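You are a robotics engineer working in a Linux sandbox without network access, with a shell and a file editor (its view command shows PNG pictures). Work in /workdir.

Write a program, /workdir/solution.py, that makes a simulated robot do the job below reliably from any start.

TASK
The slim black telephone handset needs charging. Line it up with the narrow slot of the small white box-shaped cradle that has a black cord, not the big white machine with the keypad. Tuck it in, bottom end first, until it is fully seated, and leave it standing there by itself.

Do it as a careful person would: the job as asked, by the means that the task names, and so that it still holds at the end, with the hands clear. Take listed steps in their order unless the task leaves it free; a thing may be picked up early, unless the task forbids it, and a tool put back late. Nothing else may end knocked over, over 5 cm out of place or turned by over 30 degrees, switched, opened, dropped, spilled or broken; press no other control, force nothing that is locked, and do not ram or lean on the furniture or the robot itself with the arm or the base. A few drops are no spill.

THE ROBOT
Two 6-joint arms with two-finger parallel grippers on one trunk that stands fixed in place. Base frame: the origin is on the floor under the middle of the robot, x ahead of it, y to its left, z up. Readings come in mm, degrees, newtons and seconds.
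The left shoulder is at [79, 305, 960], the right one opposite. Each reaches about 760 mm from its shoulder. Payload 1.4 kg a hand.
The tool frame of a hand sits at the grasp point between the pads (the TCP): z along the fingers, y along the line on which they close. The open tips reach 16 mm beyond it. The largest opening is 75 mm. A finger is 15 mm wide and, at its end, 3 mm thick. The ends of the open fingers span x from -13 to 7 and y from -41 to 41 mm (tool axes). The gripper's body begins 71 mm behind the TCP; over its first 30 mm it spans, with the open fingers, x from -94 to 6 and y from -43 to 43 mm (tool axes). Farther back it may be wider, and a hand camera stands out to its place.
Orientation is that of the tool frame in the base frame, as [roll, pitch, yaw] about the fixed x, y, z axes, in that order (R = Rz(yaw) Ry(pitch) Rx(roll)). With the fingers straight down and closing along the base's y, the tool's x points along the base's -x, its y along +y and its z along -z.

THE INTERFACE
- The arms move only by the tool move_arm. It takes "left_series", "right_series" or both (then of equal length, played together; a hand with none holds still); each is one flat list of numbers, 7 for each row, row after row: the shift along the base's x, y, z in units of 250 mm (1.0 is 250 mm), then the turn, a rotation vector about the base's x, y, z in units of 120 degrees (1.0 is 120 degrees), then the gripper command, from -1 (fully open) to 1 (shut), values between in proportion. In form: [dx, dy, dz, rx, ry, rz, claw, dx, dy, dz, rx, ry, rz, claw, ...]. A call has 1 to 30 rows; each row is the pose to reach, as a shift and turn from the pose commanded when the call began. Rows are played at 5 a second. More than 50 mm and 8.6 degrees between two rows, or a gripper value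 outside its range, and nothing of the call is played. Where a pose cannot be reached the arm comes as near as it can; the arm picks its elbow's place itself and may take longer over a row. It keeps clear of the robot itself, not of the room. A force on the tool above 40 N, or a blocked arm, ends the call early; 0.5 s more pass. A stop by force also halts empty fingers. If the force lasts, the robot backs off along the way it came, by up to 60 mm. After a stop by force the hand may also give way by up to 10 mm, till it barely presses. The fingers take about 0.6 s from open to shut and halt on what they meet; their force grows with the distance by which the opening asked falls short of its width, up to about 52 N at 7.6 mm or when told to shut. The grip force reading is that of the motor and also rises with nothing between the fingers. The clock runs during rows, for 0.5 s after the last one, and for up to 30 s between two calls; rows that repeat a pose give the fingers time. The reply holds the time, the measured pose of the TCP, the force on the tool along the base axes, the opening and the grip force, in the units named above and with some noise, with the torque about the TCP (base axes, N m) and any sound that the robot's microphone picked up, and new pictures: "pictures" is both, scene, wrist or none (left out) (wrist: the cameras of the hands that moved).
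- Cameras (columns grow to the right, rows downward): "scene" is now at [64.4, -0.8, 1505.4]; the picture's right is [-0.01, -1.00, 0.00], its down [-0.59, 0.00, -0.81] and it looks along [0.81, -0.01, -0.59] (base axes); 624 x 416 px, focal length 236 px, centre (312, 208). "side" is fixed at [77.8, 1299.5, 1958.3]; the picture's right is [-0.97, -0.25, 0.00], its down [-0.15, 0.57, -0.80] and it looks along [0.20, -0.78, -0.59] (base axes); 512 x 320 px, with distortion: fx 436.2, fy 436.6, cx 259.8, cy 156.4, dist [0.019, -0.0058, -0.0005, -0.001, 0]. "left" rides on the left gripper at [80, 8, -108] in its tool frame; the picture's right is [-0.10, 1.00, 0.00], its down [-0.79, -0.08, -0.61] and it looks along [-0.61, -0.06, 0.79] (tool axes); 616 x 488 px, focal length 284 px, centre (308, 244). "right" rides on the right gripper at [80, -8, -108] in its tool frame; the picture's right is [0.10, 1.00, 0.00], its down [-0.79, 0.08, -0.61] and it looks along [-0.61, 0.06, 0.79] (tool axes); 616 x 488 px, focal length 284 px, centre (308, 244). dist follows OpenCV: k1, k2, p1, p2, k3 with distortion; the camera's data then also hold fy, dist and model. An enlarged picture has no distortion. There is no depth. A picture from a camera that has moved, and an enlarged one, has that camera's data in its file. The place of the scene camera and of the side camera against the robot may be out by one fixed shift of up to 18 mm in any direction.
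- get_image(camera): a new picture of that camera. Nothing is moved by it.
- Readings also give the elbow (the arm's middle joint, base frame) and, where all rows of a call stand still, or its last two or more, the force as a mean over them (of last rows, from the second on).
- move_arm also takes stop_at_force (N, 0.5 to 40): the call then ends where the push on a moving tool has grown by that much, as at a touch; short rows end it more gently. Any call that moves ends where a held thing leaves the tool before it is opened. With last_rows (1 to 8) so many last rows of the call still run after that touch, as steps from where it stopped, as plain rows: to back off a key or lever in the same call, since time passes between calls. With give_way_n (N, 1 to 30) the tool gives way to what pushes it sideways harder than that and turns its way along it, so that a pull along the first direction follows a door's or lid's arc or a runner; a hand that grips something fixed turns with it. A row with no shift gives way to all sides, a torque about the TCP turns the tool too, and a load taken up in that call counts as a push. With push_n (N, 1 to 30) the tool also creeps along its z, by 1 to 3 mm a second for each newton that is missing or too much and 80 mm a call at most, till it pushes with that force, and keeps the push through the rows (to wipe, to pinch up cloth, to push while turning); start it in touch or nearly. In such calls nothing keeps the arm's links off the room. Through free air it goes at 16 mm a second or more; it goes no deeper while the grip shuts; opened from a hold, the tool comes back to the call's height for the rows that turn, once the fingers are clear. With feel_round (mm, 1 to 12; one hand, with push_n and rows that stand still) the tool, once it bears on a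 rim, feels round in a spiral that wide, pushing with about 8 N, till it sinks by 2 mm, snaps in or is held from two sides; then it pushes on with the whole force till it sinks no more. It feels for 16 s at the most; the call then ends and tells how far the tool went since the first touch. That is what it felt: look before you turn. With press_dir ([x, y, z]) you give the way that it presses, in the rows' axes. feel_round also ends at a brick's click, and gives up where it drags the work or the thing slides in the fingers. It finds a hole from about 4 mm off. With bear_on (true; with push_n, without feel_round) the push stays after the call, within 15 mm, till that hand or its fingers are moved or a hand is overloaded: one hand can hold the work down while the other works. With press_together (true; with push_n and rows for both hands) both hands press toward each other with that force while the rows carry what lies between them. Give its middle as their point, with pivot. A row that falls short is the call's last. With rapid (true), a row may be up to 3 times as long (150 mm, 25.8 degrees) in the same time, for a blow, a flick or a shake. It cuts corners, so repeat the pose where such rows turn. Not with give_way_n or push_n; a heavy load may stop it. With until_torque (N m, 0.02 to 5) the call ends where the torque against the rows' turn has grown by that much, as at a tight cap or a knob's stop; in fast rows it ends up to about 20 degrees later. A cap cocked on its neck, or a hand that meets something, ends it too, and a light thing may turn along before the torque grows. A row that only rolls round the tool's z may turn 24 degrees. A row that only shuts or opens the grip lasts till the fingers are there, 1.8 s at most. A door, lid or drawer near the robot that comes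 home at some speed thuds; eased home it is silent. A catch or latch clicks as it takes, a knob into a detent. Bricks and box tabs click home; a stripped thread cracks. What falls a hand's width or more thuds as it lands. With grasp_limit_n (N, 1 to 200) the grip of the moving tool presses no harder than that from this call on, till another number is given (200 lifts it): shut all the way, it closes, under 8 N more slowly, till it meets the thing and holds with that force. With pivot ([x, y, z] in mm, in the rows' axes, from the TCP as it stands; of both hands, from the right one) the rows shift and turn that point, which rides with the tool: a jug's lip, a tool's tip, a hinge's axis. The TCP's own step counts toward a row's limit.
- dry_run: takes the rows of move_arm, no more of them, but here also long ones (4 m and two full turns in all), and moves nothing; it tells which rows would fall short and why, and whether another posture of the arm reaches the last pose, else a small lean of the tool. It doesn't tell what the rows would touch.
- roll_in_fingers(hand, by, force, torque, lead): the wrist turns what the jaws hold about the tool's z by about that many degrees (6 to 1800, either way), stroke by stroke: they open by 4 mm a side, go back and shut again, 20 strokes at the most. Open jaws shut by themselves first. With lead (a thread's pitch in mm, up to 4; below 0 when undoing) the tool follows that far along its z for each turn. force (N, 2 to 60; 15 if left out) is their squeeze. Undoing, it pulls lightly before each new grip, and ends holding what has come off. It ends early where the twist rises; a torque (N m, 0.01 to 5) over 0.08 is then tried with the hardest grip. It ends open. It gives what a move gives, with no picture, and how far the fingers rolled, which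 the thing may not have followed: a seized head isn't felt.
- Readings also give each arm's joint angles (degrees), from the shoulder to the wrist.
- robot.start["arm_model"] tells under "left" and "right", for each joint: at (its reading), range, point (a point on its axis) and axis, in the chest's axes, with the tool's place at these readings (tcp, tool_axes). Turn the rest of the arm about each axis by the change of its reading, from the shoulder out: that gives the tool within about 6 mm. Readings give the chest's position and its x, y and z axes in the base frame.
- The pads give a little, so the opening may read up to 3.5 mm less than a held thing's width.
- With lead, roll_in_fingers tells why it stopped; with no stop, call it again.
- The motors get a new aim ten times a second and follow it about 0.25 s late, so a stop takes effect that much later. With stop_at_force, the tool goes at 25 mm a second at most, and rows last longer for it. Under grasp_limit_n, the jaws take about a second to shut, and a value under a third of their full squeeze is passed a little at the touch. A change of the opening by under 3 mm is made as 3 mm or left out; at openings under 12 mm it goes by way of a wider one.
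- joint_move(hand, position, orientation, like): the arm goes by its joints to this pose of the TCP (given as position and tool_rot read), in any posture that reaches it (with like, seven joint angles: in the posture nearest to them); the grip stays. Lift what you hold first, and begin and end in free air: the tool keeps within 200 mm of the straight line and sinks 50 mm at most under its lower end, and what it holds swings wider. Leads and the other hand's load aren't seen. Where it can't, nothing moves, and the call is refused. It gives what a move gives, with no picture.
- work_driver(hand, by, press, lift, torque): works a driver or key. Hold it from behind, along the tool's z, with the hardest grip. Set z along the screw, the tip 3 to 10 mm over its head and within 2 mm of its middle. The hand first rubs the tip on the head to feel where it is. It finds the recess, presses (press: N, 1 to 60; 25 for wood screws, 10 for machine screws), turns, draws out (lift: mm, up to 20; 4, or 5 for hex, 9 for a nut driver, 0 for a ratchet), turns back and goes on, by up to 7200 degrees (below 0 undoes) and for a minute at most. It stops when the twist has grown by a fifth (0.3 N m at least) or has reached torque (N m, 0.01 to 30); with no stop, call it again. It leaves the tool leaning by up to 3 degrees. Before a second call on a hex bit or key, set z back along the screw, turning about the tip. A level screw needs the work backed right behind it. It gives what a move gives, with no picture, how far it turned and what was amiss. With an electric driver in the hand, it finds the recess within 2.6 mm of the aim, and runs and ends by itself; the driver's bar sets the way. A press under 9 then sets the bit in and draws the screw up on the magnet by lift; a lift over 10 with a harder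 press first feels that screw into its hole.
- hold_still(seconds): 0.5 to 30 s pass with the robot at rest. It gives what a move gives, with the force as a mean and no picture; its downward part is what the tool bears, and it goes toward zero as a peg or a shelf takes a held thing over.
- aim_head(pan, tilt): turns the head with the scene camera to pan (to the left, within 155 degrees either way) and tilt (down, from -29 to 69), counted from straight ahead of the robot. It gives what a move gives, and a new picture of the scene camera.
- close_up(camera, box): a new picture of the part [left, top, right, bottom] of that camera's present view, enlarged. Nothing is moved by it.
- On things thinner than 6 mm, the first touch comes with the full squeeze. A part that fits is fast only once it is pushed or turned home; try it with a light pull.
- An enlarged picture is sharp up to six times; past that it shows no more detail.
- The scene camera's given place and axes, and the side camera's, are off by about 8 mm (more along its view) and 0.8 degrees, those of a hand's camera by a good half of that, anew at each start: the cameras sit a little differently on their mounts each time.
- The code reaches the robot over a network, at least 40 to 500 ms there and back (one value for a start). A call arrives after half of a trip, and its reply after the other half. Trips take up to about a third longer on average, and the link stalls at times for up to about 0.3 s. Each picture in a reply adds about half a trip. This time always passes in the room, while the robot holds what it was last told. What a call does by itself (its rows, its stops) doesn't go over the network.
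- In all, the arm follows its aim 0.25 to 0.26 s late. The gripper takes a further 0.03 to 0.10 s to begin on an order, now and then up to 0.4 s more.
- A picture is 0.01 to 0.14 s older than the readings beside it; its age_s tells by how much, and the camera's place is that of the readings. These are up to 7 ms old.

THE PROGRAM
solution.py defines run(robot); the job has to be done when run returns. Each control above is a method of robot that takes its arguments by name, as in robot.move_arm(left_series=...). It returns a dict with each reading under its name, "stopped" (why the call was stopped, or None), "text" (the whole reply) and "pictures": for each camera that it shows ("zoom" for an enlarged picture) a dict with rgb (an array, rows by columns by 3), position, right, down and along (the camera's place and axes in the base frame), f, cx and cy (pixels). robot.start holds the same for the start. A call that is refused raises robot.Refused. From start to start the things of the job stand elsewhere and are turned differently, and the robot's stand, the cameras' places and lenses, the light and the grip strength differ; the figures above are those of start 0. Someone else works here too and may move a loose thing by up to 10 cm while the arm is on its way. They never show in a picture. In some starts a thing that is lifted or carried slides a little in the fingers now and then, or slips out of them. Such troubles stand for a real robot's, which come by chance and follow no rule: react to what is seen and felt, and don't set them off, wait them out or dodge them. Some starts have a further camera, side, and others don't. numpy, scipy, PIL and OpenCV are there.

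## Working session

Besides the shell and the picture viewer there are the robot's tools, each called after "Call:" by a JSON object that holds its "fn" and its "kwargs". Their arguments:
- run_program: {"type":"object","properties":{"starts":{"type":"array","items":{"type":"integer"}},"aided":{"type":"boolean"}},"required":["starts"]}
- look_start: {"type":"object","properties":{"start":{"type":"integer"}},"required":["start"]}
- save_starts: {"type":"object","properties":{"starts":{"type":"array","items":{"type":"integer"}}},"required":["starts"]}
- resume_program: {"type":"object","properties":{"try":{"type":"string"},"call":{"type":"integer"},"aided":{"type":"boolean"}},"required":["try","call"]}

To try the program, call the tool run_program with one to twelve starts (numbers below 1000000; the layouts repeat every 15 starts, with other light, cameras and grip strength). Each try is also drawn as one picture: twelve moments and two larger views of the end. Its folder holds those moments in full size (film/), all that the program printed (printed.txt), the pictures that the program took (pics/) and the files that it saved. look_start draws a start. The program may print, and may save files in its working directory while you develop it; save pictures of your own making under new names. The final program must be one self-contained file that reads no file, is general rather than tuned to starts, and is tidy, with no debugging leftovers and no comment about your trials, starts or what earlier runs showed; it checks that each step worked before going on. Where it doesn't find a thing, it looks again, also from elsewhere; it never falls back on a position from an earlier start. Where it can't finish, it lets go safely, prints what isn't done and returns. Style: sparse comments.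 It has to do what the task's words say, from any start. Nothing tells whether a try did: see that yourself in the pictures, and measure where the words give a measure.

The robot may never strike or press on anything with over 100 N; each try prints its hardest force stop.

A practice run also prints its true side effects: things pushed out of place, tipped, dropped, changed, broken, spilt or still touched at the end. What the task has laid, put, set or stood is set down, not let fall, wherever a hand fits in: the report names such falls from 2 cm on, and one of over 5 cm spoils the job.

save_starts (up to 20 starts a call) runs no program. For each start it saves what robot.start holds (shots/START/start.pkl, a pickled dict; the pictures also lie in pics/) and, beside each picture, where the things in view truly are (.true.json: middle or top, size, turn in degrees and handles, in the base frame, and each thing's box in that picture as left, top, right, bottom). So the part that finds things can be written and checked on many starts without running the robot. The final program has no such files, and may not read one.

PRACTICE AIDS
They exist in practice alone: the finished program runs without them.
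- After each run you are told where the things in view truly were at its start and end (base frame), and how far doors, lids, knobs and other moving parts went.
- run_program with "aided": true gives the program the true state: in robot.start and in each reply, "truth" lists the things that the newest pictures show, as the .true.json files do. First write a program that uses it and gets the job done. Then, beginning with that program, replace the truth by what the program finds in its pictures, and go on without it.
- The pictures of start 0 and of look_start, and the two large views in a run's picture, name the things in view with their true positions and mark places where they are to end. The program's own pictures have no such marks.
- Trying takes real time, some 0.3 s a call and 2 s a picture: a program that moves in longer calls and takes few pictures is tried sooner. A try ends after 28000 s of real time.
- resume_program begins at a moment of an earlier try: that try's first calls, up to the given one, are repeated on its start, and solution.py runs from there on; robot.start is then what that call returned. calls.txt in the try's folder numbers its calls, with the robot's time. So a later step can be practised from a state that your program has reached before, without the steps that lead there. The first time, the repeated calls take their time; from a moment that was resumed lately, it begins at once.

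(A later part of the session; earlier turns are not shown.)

Call:
{"fn": "run_program", "kwargs": {"starts": [500,501,502,503,504,505,506,507,508,509,510,511]}}

```text
start 500: the program ran to its end; ended at 147 s after 73 calls; force stops 0; side effects: none; picture: runs/029_start500/film.png
truly, at the start (base frame, mm): telephone handset middle [698.0, -158.0, 1005.0], turned 179.0 degrees; phone cradle slot top [600.0, -210.0, 926.0], turned 90.0 degrees; amber tumbler middle [435.0, 180.0, 965.0], turned -2.0 degrees; tissue box middle [530.0, 400.0, 1005.0], turned -88.0 degrees; trail mix pouch middle [530.0, 210.0, 1000.0], turned -35.0 degrees; phone cradle middle [600.0, -210.0, 935.0], turned 0.0 degrees; candy dish cover middle [440.0, 0.0, 945.0], turned -2.0 degrees; cork coaster middle [435.0, 680.0, 919.0], turned 9.0 degrees; phone cradle cord middle [705.0, -284.0, 839.0]; phone cradle plug middle [700.0, -262.0, 800.0], turned 0.0 degrees; end cupboard left door middle [409.0, 340.0, 493.0], turned to 0.0 degrees (shut 0.0, open 100.0); glasses case middle [700.0, 170.0, 926.0], turned -80.0 degrees; glasses case lid middle [700.0, 170.0, 952.0], turned to -0.0 degrees (shut 0.0, open 105.0); recipe box middle [560.0, 640.0, 943.0], turned -90.0 degrees; recipe box lid middle [559.0, 640.0, 984.0], turned to -0.0 degrees (shut 0.0, open 105.0)
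truly, at the end (base frame, mm): telephone handset middle [604.0, -213.0, 1017.0], turned 180.0 degrees; phone cradle slot top [600.0, -210.0, 926.0], turned 90.0 degrees; tissue box middle [530.0, 400.0, 1005.0], turned -88.0 degrees; trail mix pouch middle [530.0, 210.0, 1000.0], turned -35.0 degrees; amber tumbler middle [435.0, 180.0, 965.0], turned -2.0 degrees; phone cradle middle [600.0, -210.0, 935.0], turned 0.0 degrees; recipe box lid middle [559.0, 640.0, 984.0], turned to -0.0 degrees (shut 0.0, open 105.0); cork coaster middle [435.0, 680.0, 919.0], turned 9.0 degrees; recipe box middle [560.0, 640.0, 943.0], turned -90.0 degrees; stud finder middle [740.0, 370.0, 1000.0], turned -60.0 degrees
truly, parts that move: end cupboard left door turns from 0 (shut) to 100 (open) degrees: 0 at the start, 0 to 0 on the way, 0 at the end; glasses case lid turns from 0 (shut) to 105 (open) degrees: -0 at the start, -0 to -0 on the way, -0 at the end; recipe box lid turns from 0 (shut) to 105 (open) degrees: -0 at the start, -0 to -0 on the way, -0 at the end
The handset stands in its cradle.

start 501: the program ran to its end; ended at 134 s after 71 calls; force stops 0; side effects: none; picture: runs/029_start501/film.png
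truly, at the start (base frame, mm): telephone handset middle [547.0, -15.0, 1005.0], turned 40.0 degrees; phone cradle slot top [550.0, -160.0, 926.0], turned 90.0 degrees; phone cradle middle [550.0, -160.0, 935.0], turned 0.0 degrees; tissue box middle [480.0, 450.0, 1005.0], turned -88.0 degrees; phone cradle cord middle [655.0, -234.0, 839.0]; phone cradle plug middle [650.0, -212.0, 800.0], turned 0.0 degrees; amber tumbler middle [385.0, 230.0, 965.0], turned -2.0 degrees; trail mix pouch middle [480.0, 260.0, 1000.0], turned -35.0 degrees; cork coaster middle [385.0, 730.0, 919.0], turned 9.0 degrees; candy dish cover middle [390.0, 50.0, 945.0], turned -2.0 degrees; recipe box lid middle [509.0, 690.0, 984.0], turned to -0.0 degrees (shut 0.0, open 105.0); dog treat bag middle [630.0, -340.0, 615.0], turned -20.0 degrees; recipe box middle [510.0, 690.0, 943.0], turned -90.0 degrees
truly, at the end (base frame, mm): telephone handset middle [555.0, -162.0, 1017.0], turned 0.0 degrees; phone cradle slot top [551.0, -160.0, 926.0], turned 90.0 degrees; trail mix pouch middle [480.0, 260.0, 1000.0], turned -35.0 degrees; tissue box middle [480.0, 450.0, 1005.0], turned -88.0 degrees; amber tumbler middle [385.0, 230.0, 965.0], turned -2.0 degrees; phone cradle middle [551.0, -160.0, 935.0], turned 0.0 degrees; stud finder middle [690.0, 420.0, 1000.0], turned -60.0 degrees; recipe box lid middle [509.0, 690.0, 984.0], turned to -0.0 degrees (shut 0.0, open 105.0); candy dish cover middle [390.0, 50.0, 945.0], turned -2.0 degrees; glasses case lid middle [650.0, 220.0, 952.0], turned to -0.0 degrees (shut 0.0, open 105.0); recipe box middle [510.0, 690.0, 943.0], turned -90.0 degrees; card index box lid middle [660.0, 650.0, 1062.0], turned to -0.0 degrees (shut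 0.0, open 105.0); glasses case middle [650.0, 220.0, 926.0], turned -80.0 degrees; cork coaster middle [385.0, 730.0, 919.0], turned 9.0 degrees
truly, parts that move: recipe box lid turns from 0 (shut) to 105 (open) degrees: -0 at the start, -0 to -0 on the way, -0 at the end; card index box lid turns from 0 (shut) to 105 (open) degrees: -0 at the start, -0 to -0 on the way, -0 at the end; glasses case lid turns from 0 (shut) to 105 (open) degrees: -0 at the start, -0 to -0 on the way, -0 at the end; blind vane turns from -15 (shut) to 60 (open) degrees: 0 at the start, 0 to 0 on the way, 0 at the end
The handset stands in its cradle.

start 502: the program ran to its end; ended at 151 s after 75 calls; force stops 0; side effects: none; picture: runs/029_start502/film.png
truly, at the start (base frame, mm): telephone handset middle [534.0, 158.0, 1005.0], turned 81.0 degrees; phone cradle slot top [550.0, -110.0, 926.0], turned 90.0 degrees; phone cradle middle [550.0, -110.0, 935.0], turned 0.0 degrees; amber tumbler middle [385.0, 280.0, 965.0], turned -2.0 degrees; tissue box middle [480.0, 500.0, 1005.0], turned -88.0 degrees; phone cradle cord middle [655.0, -184.0, 839.0]; trail mix pouch middle [480.0, 310.0, 1000.0], turned -35.0 degrees; phone cradle plug middle [650.0, -162.0, 800.0], turned 0.0 degrees; dog treat bag middle [630.0, -290.0, 615.0], turned -20.0 degrees; cork coaster middle [385.0, 780.0, 919.0], turned 9.0 degrees; recipe box lid middle [509.0, 740.0, 984.0], turned to -0.0 degrees (shut 0.0, open 105.0); candy dish cover middle [390.0, 100.0, 945.0], turned -2.0 degrees; recipe box middle [510.0, 740.0, 943.0], turned -90.0 degrees
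truly, at the end (base frame, mm): telephone handset middle [553.0, -109.0, 1017.0], turned 0.0 degrees; phone cradle slot top [550.0, -110.0, 926.0], turned 90.0 degrees; trail mix pouch middle [480.0, 310.0, 1000.0], turned -35.0 degrees; amber tumbler middle [385.0, 280.0, 965.0], turned -2.0 degrees; tissue box middle [480.0, 500.0, 1005.0], turned -88.0 degrees; candy dish cover middle [390.0, 100.0, 945.0], turned -2.0 degrees; glasses case lid middle [650.0, 270.0, 952.0], turned to -0.0 degrees (shut 0.0, open 105.0); stud finder middle [690.0, 470.0, 1000.0], turned -60.0 degrees; glasses case middle [650.0, 270.0, 926.0], turned -80.0 degrees; phone cradle middle [550.0, -110.0, 935.0], turned 0.0 degrees
truly, parts that move: recipe box lid turns from 0 (shut) to 105 (open) degrees: -0 at the start, -0 to -0 on the way, -0 at the end; card index box lid turns from 0 (shut) to 105 (open) degrees: -0 at the start, -0 to -0 on the way, -0 at the end; glasses case lid turns from 0 (shut) to 105 (open) degrees: -0 at the start, -0 to -0 on the way, -0 at the end; blind vane turns from -15 (shut) to 60 (open) degrees: 0 at the start, 0 to 0 on the way, 0 at the end
The handset stands in its cradle.

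start 503: the program ran to its end; ended at 152 s after 72 calls; force stops 0; side effects: none; picture: runs/029_start503/film.png
truly, at the start (base frame, mm): telephone handset middle [616.0, 120.0, 1005.0], turned -13.0 degrees; phone cradle slot top [550.0, -60.0, 926.0], turned 90.0 degrees; amber tumbler middle [385.0, 330.0, 965.0], turned -2.0 degrees; tissue box middle [480.0, 550.0, 1005.0], turned -88.0 degrees; trail mix pouch middle [480.0, 360.0, 1000.0], turned -35.0 degrees; phone cradle middle [550.0, -60.0, 935.0], turned 0.0 degrees; phone cradle cord middle [655.0, -134.0, 839.0]; phone cradle plug middle [650.0, -112.0, 800.0], turned 0.0 degrees; dog treat bag middle [630.0, -240.0, 615.0], turned -20.0 degrees; candy dish cover middle [390.0, 150.0, 945.0], turned -2.0 degrees; cork coaster middle [385.0, 830.0, 919.0], turned 9.0 degrees; recipe box lid middle [509.0, 790.0, 984.0], turned to -0.0 degrees (shut 0.0, open 105.0); recipe box middle [510.0, 790.0, 943.0], turned -90.0 degrees; glasses case lid middle [650.0, 320.0, 952.0], turned to -0.0 degrees (shut 0.0, open 105.0)
truly, at the end (base frame, mm): telephone handset middle [553.0, -64.0, 1017.0], turned 0.0 degrees; phone cradle slot top [550.0, -60.0, 926.0], turned 90.0 degrees; trail mix pouch middle [480.0, 360.0, 1000.0], turned -35.0 degrees; amber tumbler middle [385.0, 330.0, 965.0], turned -2.0 degrees; tissue box middle [480.0, 550.0, 1005.0], turned -88.0 degrees; candy dish cover middle [390.0, 150.0, 945.0], turned -2.0 degrees; glasses case lid middle [650.0, 320.0, 952.0], turned to -0.0 degrees (shut 0.0, open 105.0); glasses case middle [650.0, 320.0, 926.0], turned -80.0 degrees; stud finder middle [690.0, 520.0, 1000.0], turned -60.0 degrees
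truly, parts that move: recipe box lid turns from 0 (shut) to 105 (open) degrees: -0 at the start, -0 to -0 on the way, -0 at the end; glasses case lid turns from 0 (shut) to 105 (open) degrees: -0 at the start, -0 to -0 on the way, -0 at the end; blind vane turns from -15 (shut) to 60 (open) degrees: 0 at the start, 0 to 0 on the way, 0 at the end; blind vane turns from -15 (shut) to 60 (open) degrees: 0 at the start, 0 to 0 on the way, 0 at the end; blind vane turns from -15 (shut) to 60 (open) degrees: 0 at the start, 0 to 0 on the way, 0 at the end; blind vane turns from -15 (shut) to 60 (open) degrees: 0 at the start, 0 to 0 on the way, 0 at the end
The handset stands in its cradle.

start 504: the program ran to its end; ended at 147 s after 71 calls; force stops 0; side effects: none; picture: runs/029_start504/film.png
truly, at the start (base frame, mm): telephone handset middle [549.0, -25.0, 1005.0], turned 1.0 degrees; phone cradle slot top [550.0, -110.0, 926.0], turned 90.0 degrees; phone cradle middle [550.0, -110.0, 935.0], turned 0.0 degrees; amber tumbler middle [385.0, 280.0, 965.0], turned -2.0 degrees; tissue box middle [480.0, 500.0, 1005.0], turned -88.0 degrees; phone cradle cord middle [655.0, -184.0, 839.0]; trail mix pouch middle [480.0, 310.0, 1000.0], turned -35.0 degrees; phone cradle plug middle [650.0, -162.0, 800.0], turned 0.0 degrees; dog treat bag middle [630.0, -290.0, 615.0], turned -20.0 degrees; cork coaster middle [385.0, 780.0, 919.0], turned 9.0 degrees; recipe box lid middle [509.0, 740.0, 984.0], turned to -0.0 degrees (shut 0.0, open 105.0); recipe box middle [510.0, 740.0, 943.0], turned -90.0 degrees; candy dish cover middle [390.0, 100.0, 945.0], turned -2.0 degrees
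truly, at the end (base frame, mm): telephone handset middle [554.0, -111.0, 1017.0], turned 0.0 degrees; phone cradle slot top [550.0, -110.0, 926.0], turned 90.0 degrees; trail mix pouch middle [480.0, 310.0, 1000.0], turned -35.0 degrees; amber tumbler middle [385.0, 280.0, 965.0], turned -2.0 degrees; tissue box middle [480.0, 500.0, 1005.0], turned -88.0 degrees; candy dish cover middle [390.0, 100.0, 945.0], turned -2.0 degrees; stud finder middle [690.0, 470.0, 1000.0], turned -60.0 degrees; glasses case lid middle [650.0, 270.0, 952.0], turned to -0.0 degrees (shut 0.0, open 105.0); phone cradle middle [550.0, -110.0, 935.0], turned 0.0 degrees; glasses case middle [650.0, 270.0, 926.0], turned -80.0 degrees
truly, parts that move: recipe box lid turns from 0 (shut) to 105 (open) degrees: -0 at the start, -0 to -0 on the way, -0 at the end; card index box lid turns from 0 (shut) to 105 (open) degrees: -0 at the start, -0 to -0 on the way, -0 at the end; glasses case lid turns from 0 (shut) to 105 (open) degrees: -0 at the start, -0 to -0 on the way, -0 at the end
The handset stands in its cradle.

start 505: the program ran to its end; ended at 166 s after 71 calls; force stops 0; side effects: none; picture: runs/029_start505/film.png
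truly, at the start (base frame, mm): telephone handset middle [621.0, 70.0, 1005.0], turned 52.0 degrees; phone cradle slot top [600.0, -210.0, 926.0], turned 90.0 degrees; amber tumbler middle [435.0, 180.0, 965.0], turned -2.0 degrees; tissue box middle [530.0, 400.0, 1005.0], turned -88.0 degrees; trail mix pouch middle [530.0, 210.0, 1000.0], turned -35.0 degrees; phone cradle middle [600.0, -210.0, 935.0], turned 0.0 degrees; candy dish cover middle [440.0, 0.0, 945.0], turned -2.0 degrees; phone cradle cord middle [705.0, -284.0, 839.0]; phone cradle plug middle [700.0, -262.0, 800.0], turned 0.0 degrees; end cupboard left door middle [409.0, 340.0, 493.0], turned to 0.0 degrees (shut 0.0, open 100.0); glasses case middle [700.0, 170.0, 926.0], turned -80.0 degrees; glasses case lid middle [700.0, 170.0, 952.0], turned to -0.0 degrees (shut 0.0, open 105.0); recipe box middle [560.0, 640.0, 943.0], turned -90.0 degrees; recipe box lid middle [559.0, 640.0, 984.0], turned to -0.0 degrees (shut 0.0, open 105.0)
truly, at the end (base frame, mm): telephone handset middle [603.0, -211.0, 1017.0], turned 1.0 degrees; phone cradle slot top [600.0, -210.0, 926.0], turned 90.0 degrees; tissue box middle [530.0, 400.0, 1005.0], turned -88.0 degrees; trail mix pouch middle [530.0, 210.0, 1000.0], turned -35.0 degrees; amber tumbler middle [435.0, 180.0, 965.0], turned -2.0 degrees; recipe box lid middle [559.0, 640.0, 984.0], turned to -0.0 degrees (shut 0.0, open 105.0); phone cradle middle [600.0, -210.0, 935.0], turned 0.0 degrees; cork coaster middle [435.0, 680.0, 919.0], turned 9.0 degrees; recipe box middle [560.0, 640.0, 943.0], turned -90.0 degrees; stud finder middle [740.0, 370.0, 1000.0], turned -60.0 degrees; card index box lid middle [710.0, 600.0, 1062.0], turned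 to -0.0 degrees (shut 0.0, open 105.0)
truly, parts that move: end cupboard left door turns from 0 (shut) to 100 (open) degrees: 0 at the start, 0 to 0 on the way, 0 at the end; glasses case lid turns from 0 (shut) to 105 (open) degrees: -0 at the start, -0 to -0 on the way, -0 at the end; recipe box lid turns from 0 (shut) to 105 (open) degrees: -0 at the start, -0 to -0 on the way, -0 at the end; card index box lid turns from 0 (shut) to 105 (open) degrees: -0 at the start, -0 to -0 on the way, -0 at the end
The handset stands in its cradle.

start 506: the program ran to its end; ended at 270 s after 113 calls; force stops 0; side effects: none; picture: runs/029_start506/film.png
truly, at the start (base frame, mm): telephone handset middle [593.0, 154.0, 1005.0], turned 135.0 degrees; phone cradle slot top [550.0, -110.0, 926.0], turned 90.0 degrees; phone cradle middle [550.0, -110.0, 935.0], turned 0.0 degrees; amber tumbler middle [385.0, 280.0, 965.0], turned -2.0 degrees; tissue box middle [480.0, 500.0, 1005.0], turned -88.0 degrees; phone cradle cord middle [655.0, -184.0, 839.0]; trail mix pouch middle [480.0, 310.0, 1000.0], turned -35.0 degrees; phone cradle plug middle [650.0, -162.0, 800.0], turned 0.0 degrees; dog treat bag middle [630.0, -290.0, 615.0], turned -20.0 degrees; cork coaster middle [385.0, 780.0, 919.0], turned 9.0 degrees; recipe box lid middle [509.0, 740.0, 984.0], turned to -0.0 degrees (shut 0.0, open 105.0); recipe box middle [510.0, 740.0, 943.0], turned -90.0 degrees; candy dish cover middle [390.0, 100.0, 945.0], turned -2.0 degrees
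truly, at the end (base frame, mm): telephone handset middle [554.0, -111.0, 1017.0], turned 180.0 degrees; phone cradle slot top [550.0, -110.0, 926.0], turned 90.0 degrees; trail mix pouch middle [480.0, 310.0, 1000.0], turned -35.0 degrees; amber tumbler middle [385.0, 280.0, 965.0], turned -2.0 degrees; tissue box middle [480.0, 500.0, 1005.0], turned -88.0 degrees; candy dish cover middle [390.0, 100.0, 945.0], turned -2.0 degrees; glasses case lid middle [650.0, 270.0, 952.0], turned to -0.0 degrees (shut 0.0, open 105.0); stud finder middle [690.0, 470.0, 1000.0], turned -60.0 degrees; glasses case middle [650.0, 270.0, 926.0], turned -80.0 degrees; phone cradle middle [550.0, -110.0, 935.0], turned 0.0 degrees
truly, parts that move: recipe box lid turns from 0 (shut) to 105 (open) degrees: -0 at the start, -0 to -0 on the way, -0 at the end; card index box lid turns from 0 (shut) to 105 (open) degrees: -0 at the start, -0 to -0 on the way, -0 at the end; glasses case lid turns from 0 (shut) to 105 (open) degrees: -0 at the start, -0 to -0 on the way, -0 at the end
The handset stands in its cradle.

start 507: the program ran to its end; ended at 148 s after 69 calls; force stops 0; side effects: none; picture: runs/029_start507/film.png
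truly, at the start (base frame, mm): telephone handset middle [437.0, -73.0, 1005.0], turned 78.0 degrees; phone cradle slot top [550.0, -110.0, 926.0], turned 90.0 degrees; phone cradle middle [550.0, -110.0, 935.0], turned 0.0 degrees; amber tumbler middle [385.0, 280.0, 965.0], turned -2.0 degrees; tissue box middle [480.0, 500.0, 1005.0], turned -88.0 degrees; phone cradle cord middle [655.0, -184.0, 839.0]; trail mix pouch middle [480.0, 310.0, 1000.0], turned -35.0 degrees; dog treat bag middle [630.0, -290.0, 615.0], turned -20.0 degrees; cork coaster middle [385.0, 780.0, 919.0], turned 9.0 degrees; recipe box lid middle [509.0, 740.0, 984.0], turned to -0.0 degrees (shut 0.0, open 105.0); recipe box middle [510.0, 740.0, 943.0], turned -90.0 degrees; candy dish cover middle [390.0, 100.0, 945.0], turned -2.0 degrees
truly, at the end (base frame, mm): telephone handset middle [554.0, -111.0, 1017.0], turned 1.0 degrees; phone cradle slot top [550.0, -110.0, 926.0], turned 90.0 degrees; trail mix pouch middle [480.0, 310.0, 1000.0], turned -35.0 degrees; amber tumbler middle [385.0, 280.0, 965.0], turned -2.0 degrees; tissue box middle [480.0, 500.0, 1005.0], turned -88.0 degrees; candy dish cover middle [390.0, 100.0, 945.0], turned -2.0 degrees; glasses case lid middle [650.0, 270.0, 952.0], turned to -0.0 degrees (shut 0.0, open 105.0); stud finder middle [690.0, 470.0, 1000.0], turned -60.0 degrees; phone cradle middle [550.0, -110.0, 935.0], turned 0.0 degrees; glasses case middle [650.0, 270.0, 926.0], turned -80.0 degrees
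truly, parts that move: recipe box lid turns from 0 (shut) to 105 (open) degrees: -0 at the start, -0 to -0 on the way, -0 at the end; card index box lid turns from 0 (shut) to 105 (open) degrees: -0 at the start, -0 to -0 on the way, -0 at the end; glasses case lid turns from 0 (shut) to 105 (open) degrees: -0 at the start, -0 to -0 on the way, -0 at the end
The handset stands in its cradle.

start 508: the program ran to its end; ended at 162 s after 71 calls; force stops 0; side effects: none; picture: runs/029_start508/film.png
truly, at the start (base frame, mm): telephone handset middle [582.0, 76.0, 1005.0], turned -137.0 degrees; phone cradle slot top [550.0, -160.0, 926.0], turned 90.0 degrees; phone cradle middle [550.0, -160.0, 935.0], turned 0.0 degrees; tissue box middle [480.0, 450.0, 1005.0], turned -88.0 degrees; phone cradle cord middle [655.0, -234.0, 839.0]; phone cradle plug middle [650.0, -212.0, 800.0], turned 0.0 degrees; amber tumbler middle [385.0, 230.0, 965.0], turned -2.0 degrees; trail mix pouch middle [480.0, 260.0, 1000.0], turned -35.0 degrees; cork coaster middle [385.0, 730.0, 919.0], turned 9.0 degrees; recipe box lid middle [509.0, 690.0, 984.0], turned to -0.0 degrees (shut 0.0, open 105.0); candy dish cover middle [390.0, 50.0, 945.0], turned -2.0 degrees; dog treat bag middle [630.0, -340.0, 615.0], turned -20.0 degrees; recipe box middle [510.0, 690.0, 943.0], turned -90.0 degrees
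truly, at the end (base frame, mm): telephone handset middle [554.0, -161.0, 1017.0], turned 180.0 degrees; phone cradle slot top [550.0, -160.0, 926.0], turned 90.0 degrees; trail mix pouch middle [480.0, 260.0, 1000.0], turned -35.0 degrees; tissue box middle [480.0, 450.0, 1005.0], turned -88.0 degrees; amber tumbler middle [385.0, 230.0, 965.0], turned -2.0 degrees; stud finder middle [690.0, 420.0, 1000.0], turned -60.0 degrees; phone cradle middle [550.0, -160.0, 935.0], turned 0.0 degrees; recipe box lid middle [509.0, 690.0, 984.0], turned to -0.0 degrees (shut 0.0, open 105.0); candy dish cover middle [390.0, 50.0, 945.0], turned -2.0 degrees; glasses case lid middle [650.0, 220.0, 952.0], turned to -0.0 degrees (shut 0.0, open 105.0); card index box lid middle [660.0, 650.0, 1062.0], turned to -0.0 degrees (shut 0.0, open 105.0); recipe box middle [510.0, 690.0, 943.0], turned -90.0 degrees
truly, parts that move: recipe box lid turns from 0 (shut) to 105 (open) degrees: -0 at the start, -0 to -0 on the way, -0 at the end; card index box lid turns from 0 (shut) to 105 (open) degrees: -0 at the start, -0 to -0 on the way, -0 at the end; glasses case lid turns from 0 (shut) to 105 (open) degrees: -0 at the start, -0 to -0 on the way, -0 at the end; blind vane turns from -15 (shut) to 60 (open) degrees: 0 at the start, 0 to 0 on the way, 0 at the end
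The handset stands in its cradle.

start 509: the program ran to its end; ended at 141 s after 71 calls; force stops 0; side effects: none; picture: runs/029_start509/film.png
truly, at the start (base frame, mm): telephone handset middle [589.0, 85.0, 1005.0], turned 33.0 degrees; phone cradle slot top [550.0, -160.0, 926.0], turned 90.0 degrees; phone cradle middle [550.0, -160.0, 935.0], turned 0.0 degrees; tissue box middle [480.0, 450.0, 1005.0], turned -88.0 degrees; phone cradle cord middle [655.0, -234.0, 839.0]; phone cradle plug middle [650.0, -212.0, 800.0], turned 0.0 degrees; amber tumbler middle [385.0, 230.0, 965.0], turned -2.0 degrees; trail mix pouch middle [480.0, 260.0, 1000.0], turned -35.0 degrees; cork coaster middle [385.0, 730.0, 919.0], turned 9.0 degrees; candy dish cover middle [390.0, 50.0, 945.0], turned -2.0 degrees; dog treat bag middle [630.0, -340.0, 615.0], turned -20.0 degrees; recipe box lid middle [509.0, 690.0, 984.0], turned to -0.0 degrees (shut 0.0, open 105.0); recipe box middle [510.0, 690.0, 943.0], turned -90.0 degrees
truly, at the end (base frame, mm): telephone handset middle [554.0, -160.0, 1017.0], turned 1.0 degrees; phone cradle slot top [550.0, -160.0, 926.0], turned 90.0 degrees; trail mix pouch middle [480.0, 260.0, 1000.0], turned -35.0 degrees; tissue box middle [480.0, 450.0, 1005.0], turned -88.0 degrees; amber tumbler middle [385.0, 230.0, 965.0], turned -2.0 degrees; stud finder middle [690.0, 420.0, 1000.0], turned -60.0 degrees; recipe box lid middle [509.0, 690.0, 984.0], turned to -0.0 degrees (shut 0.0, open 105.0); candy dish cover middle [390.0, 50.0, 945.0], turned -2.0 degrees; phone cradle middle [550.0, -160.0, 935.0], turned 0.0 degrees; glasses case lid middle [650.0, 220.0, 952.0], turned to -0.0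 degrees (shut 0.0, open 105.0); glasses case middle [650.0, 220.0, 926.0], turned -80.0 degrees; recipe box middle [510.0, 690.0, 943.0], turned -90.0 degrees; card index box lid middle [660.0, 650.0, 1062.0], turned to -0.0 degrees (shut 0.0, open 105.0)
truly, parts that move: recipe box lid turns from 0 (shut) to 105 (open) degrees: -0 at the start, -0 to -0 on the way, -0 at the end; card index box lid turns from 0 (shut) to 105 (open) degrees: -0 at the start, -0 to -0 on the way, -0 at the end; glasses case lid turns from 0 (shut) to 105 (open) degrees: -0 at the start, -0 to -0 on the way, -0 at the end
The handset stands in its cradle.

start 510: the program ran to its end; ended at 147 s after 70 calls; force stops 0; side effects: none; picture: runs/029_start510/film.png
truly, at the start (base frame, mm): telephone handset middle [527.0, -73.0, 1005.0], turned -137.0 degrees; phone cradle slot top [600.0, -160.0, 926.0], turned 90.0 degrees; amber tumbler middle [435.0, 230.0, 965.0], turned -2.0 degrees; phone cradle middle [600.0, -160.0, 935.0], turned 0.0 degrees; tissue box middle [530.0, 450.0, 1005.0], turned -88.0 degrees; trail mix pouch middle [530.0, 260.0, 1000.0], turned -35.0 degrees; phone cradle cord middle [705.0, -234.0, 839.0]; phone cradle plug middle [700.0, -212.0, 800.0], turned 0.0 degrees; candy dish cover middle [440.0, 50.0, 945.0], turned -2.0 degrees; cork coaster middle [435.0, 730.0, 919.0], turned 9.0 degrees; dog treat bag middle [680.0, -340.0, 615.0], turned -20.0 degrees; end cupboard left door middle [409.0, 390.0, 493.0], turned to 0.0 degrees (shut 0.0, open 100.0); recipe box middle [560.0, 690.0, 943.0], turned -90.0 degrees; recipe box lid middle [559.0, 690.0, 984.0], turned to -0.0 degrees (shut 0.0, open 105.0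); glasses case middle [700.0, 220.0, 926.0], turned -80.0 degrees; glasses case lid middle [700.0, 220.0, 952.0], turned to -0.0 degrees (shut 0.0, open 105.0)
truly, at the end (base frame, mm): telephone handset middle [604.0, -161.0, 1017.0], turned 180.0 degrees; phone cradle slot top [600.0, -160.0, 926.0], turned 90.0 degrees; trail mix pouch middle [530.0, 260.0, 1000.0], turned -35.0 degrees; amber tumbler middle [435.0, 230.0, 965.0], turned -2.0 degrees; tissue box middle [530.0, 450.0, 1005.0], turned -88.0 degrees; phone cradle middle [600.0, -160.0, 935.0], turned 0.0 degrees; candy dish cover middle [440.0, 50.0, 945.0], turned -2.0 degrees; recipe box lid middle [559.0, 690.0, 984.0], turned to -0.0 degrees (shut 0.0, open 105.0); stud finder middle [740.0, 420.0, 1000.0], turned -60.0 degrees
truly, parts that move: end cupboard left door turns from 0 (shut) to 100 (open) degrees: 0 at the start, 0 to 0 on the way, 0 at the end; recipe box lid turns from 0 (shut) to 105 (open) degrees: -0 at the start, -0 to -0 on the way, -0 at the end; glasses case lid turns from 0 (shut) to 105 (open) degrees: -0 at the start, -0 to -0 on the way, -0 at the end; card index box lid turns from 0 (shut) to 105 (open) degrees: -0 at the start, -0 to -0 on the way, -0 at the end
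The handset stands in its cradle.

start 511: the program ran to its end; ended at 223 s after 112 calls; force stops 0; side effects: none; picture: runs/029_start511/film.png
truly, at the start (base frame, mm): telephone handset middle [582.0, -81.0, 1005.0], turned -49.0 degrees; phone cradle slot top [559.0, -149.0, 926.0], turned 45.0 degrees; phone cradle cord middle [581.0, -275.0, 839.0]; phone cradle plug middle [593.0, -256.0, 800.0], turned -45.0 degrees; phone cradle middle [559.0, -149.0, 935.0], turned -45.0 degrees; candy dish cover middle [594.0, 113.0, 945.0], turned -47.0 degrees; dog treat bag middle [488.0, -332.0, 615.0], turned -65.0 degrees; amber tumbler middle [718.0, 244.0, 965.0], turned -47.0 degrees; blind vane middle [549.0, -599.0, 982.0], turned to 0.0 degrees (shut -15.0, open 60.0); blind vane middle [515.0, -633.0, 982.0], turned to 0.0 degrees (shut -15.0, open 60.0); blind vane middle [482.0, -667.0, 982.0], turned to 0.0 degrees (shut -15.0, open 60.0); blind vane middle [448.0, -701.0, 982.0], turned to 0.0 degrees (shut -15.0, open 60.0); answering machine middle [817.0, -336.0, 957.0], turned -135.0 degrees; trail mix pouch middle [806.0, 198.0, 1000.0], turned -80.0 degrees; blind vane middle [414.0, -735.0, 982.0], turned to 0.0 degrees (shut -15.0, open 60.0)
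truly, at the end (base frame, mm): telephone handset middle [562.0, -150.0, 1017.0], turned -45.0 degrees; phone cradle slot top [559.0, -149.0, 926.0], turned 45.0 degrees; blind vane middle [549.0, -599.0, 982.0], turned to 0.0 degrees (shut -15.0, open 60.0); blind vane middle [515.0, -633.0, 982.0], turned to 0.0 degrees (shut -15.0, open 60.0); blind vane middle [482.0, -667.0, 982.0], turned to 0.0 degrees (shut -15.0, open 60.0); blind vane middle [448.0, -701.0, 982.0], turned to 0.0 degrees (shut -15.0, open 60.0); phone cradle middle [559.0, -149.0, 935.0], turned -45.0 degrees; blind vane middle [414.0, -735.0, 982.0], turned to 0.0 degrees (shut -15.0, open 60.0); blind vane middle [380.0, -769.0, 982.0], turned to 0.0 degrees (shut -15.0, open 60.0); phone cradle cord middle [581.0, -275.0, 839.0]
truly, parts that move: blind vane turns from -15 (shut) to 60 (open) degrees: 0 at the start, 0 to 0 on the way, 0 at the end; blind vane turns from -15 (shut) to 60 (open) degrees: 0 at the start, 0 to 0 on the way, 0 at the end; blind vane turns from -15 (shut) to 60 (open) degrees: 0 at the start, 0 to 0 on the way, 0 at the end; blind vane turns from -15 (shut) to 60 (open) degrees: 0 at the start, 0 to 0 on the way, 0 at the end; blind vane turns from -15 (shut) to 60 (open) degrees: 0 at the start, 0 to 0 on the way, 0 at the end; blind vane turns from -15 (shut) to 60 (open) degrees: 0 at the start, 0 to 0 on the way, 0 at the end; glasses case lid turns from 0 (shut) to 105 (open) degrees: -0 at the start, -0 to -0 on the way, -0 at the end; blind vane turns from -15 (shut) to 60 (open) degrees: 0 at the start, 0 to 0 on the way, 0 at the end
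Setback: the handset slid down in the fingers.
The handset stands in its cradle.
```

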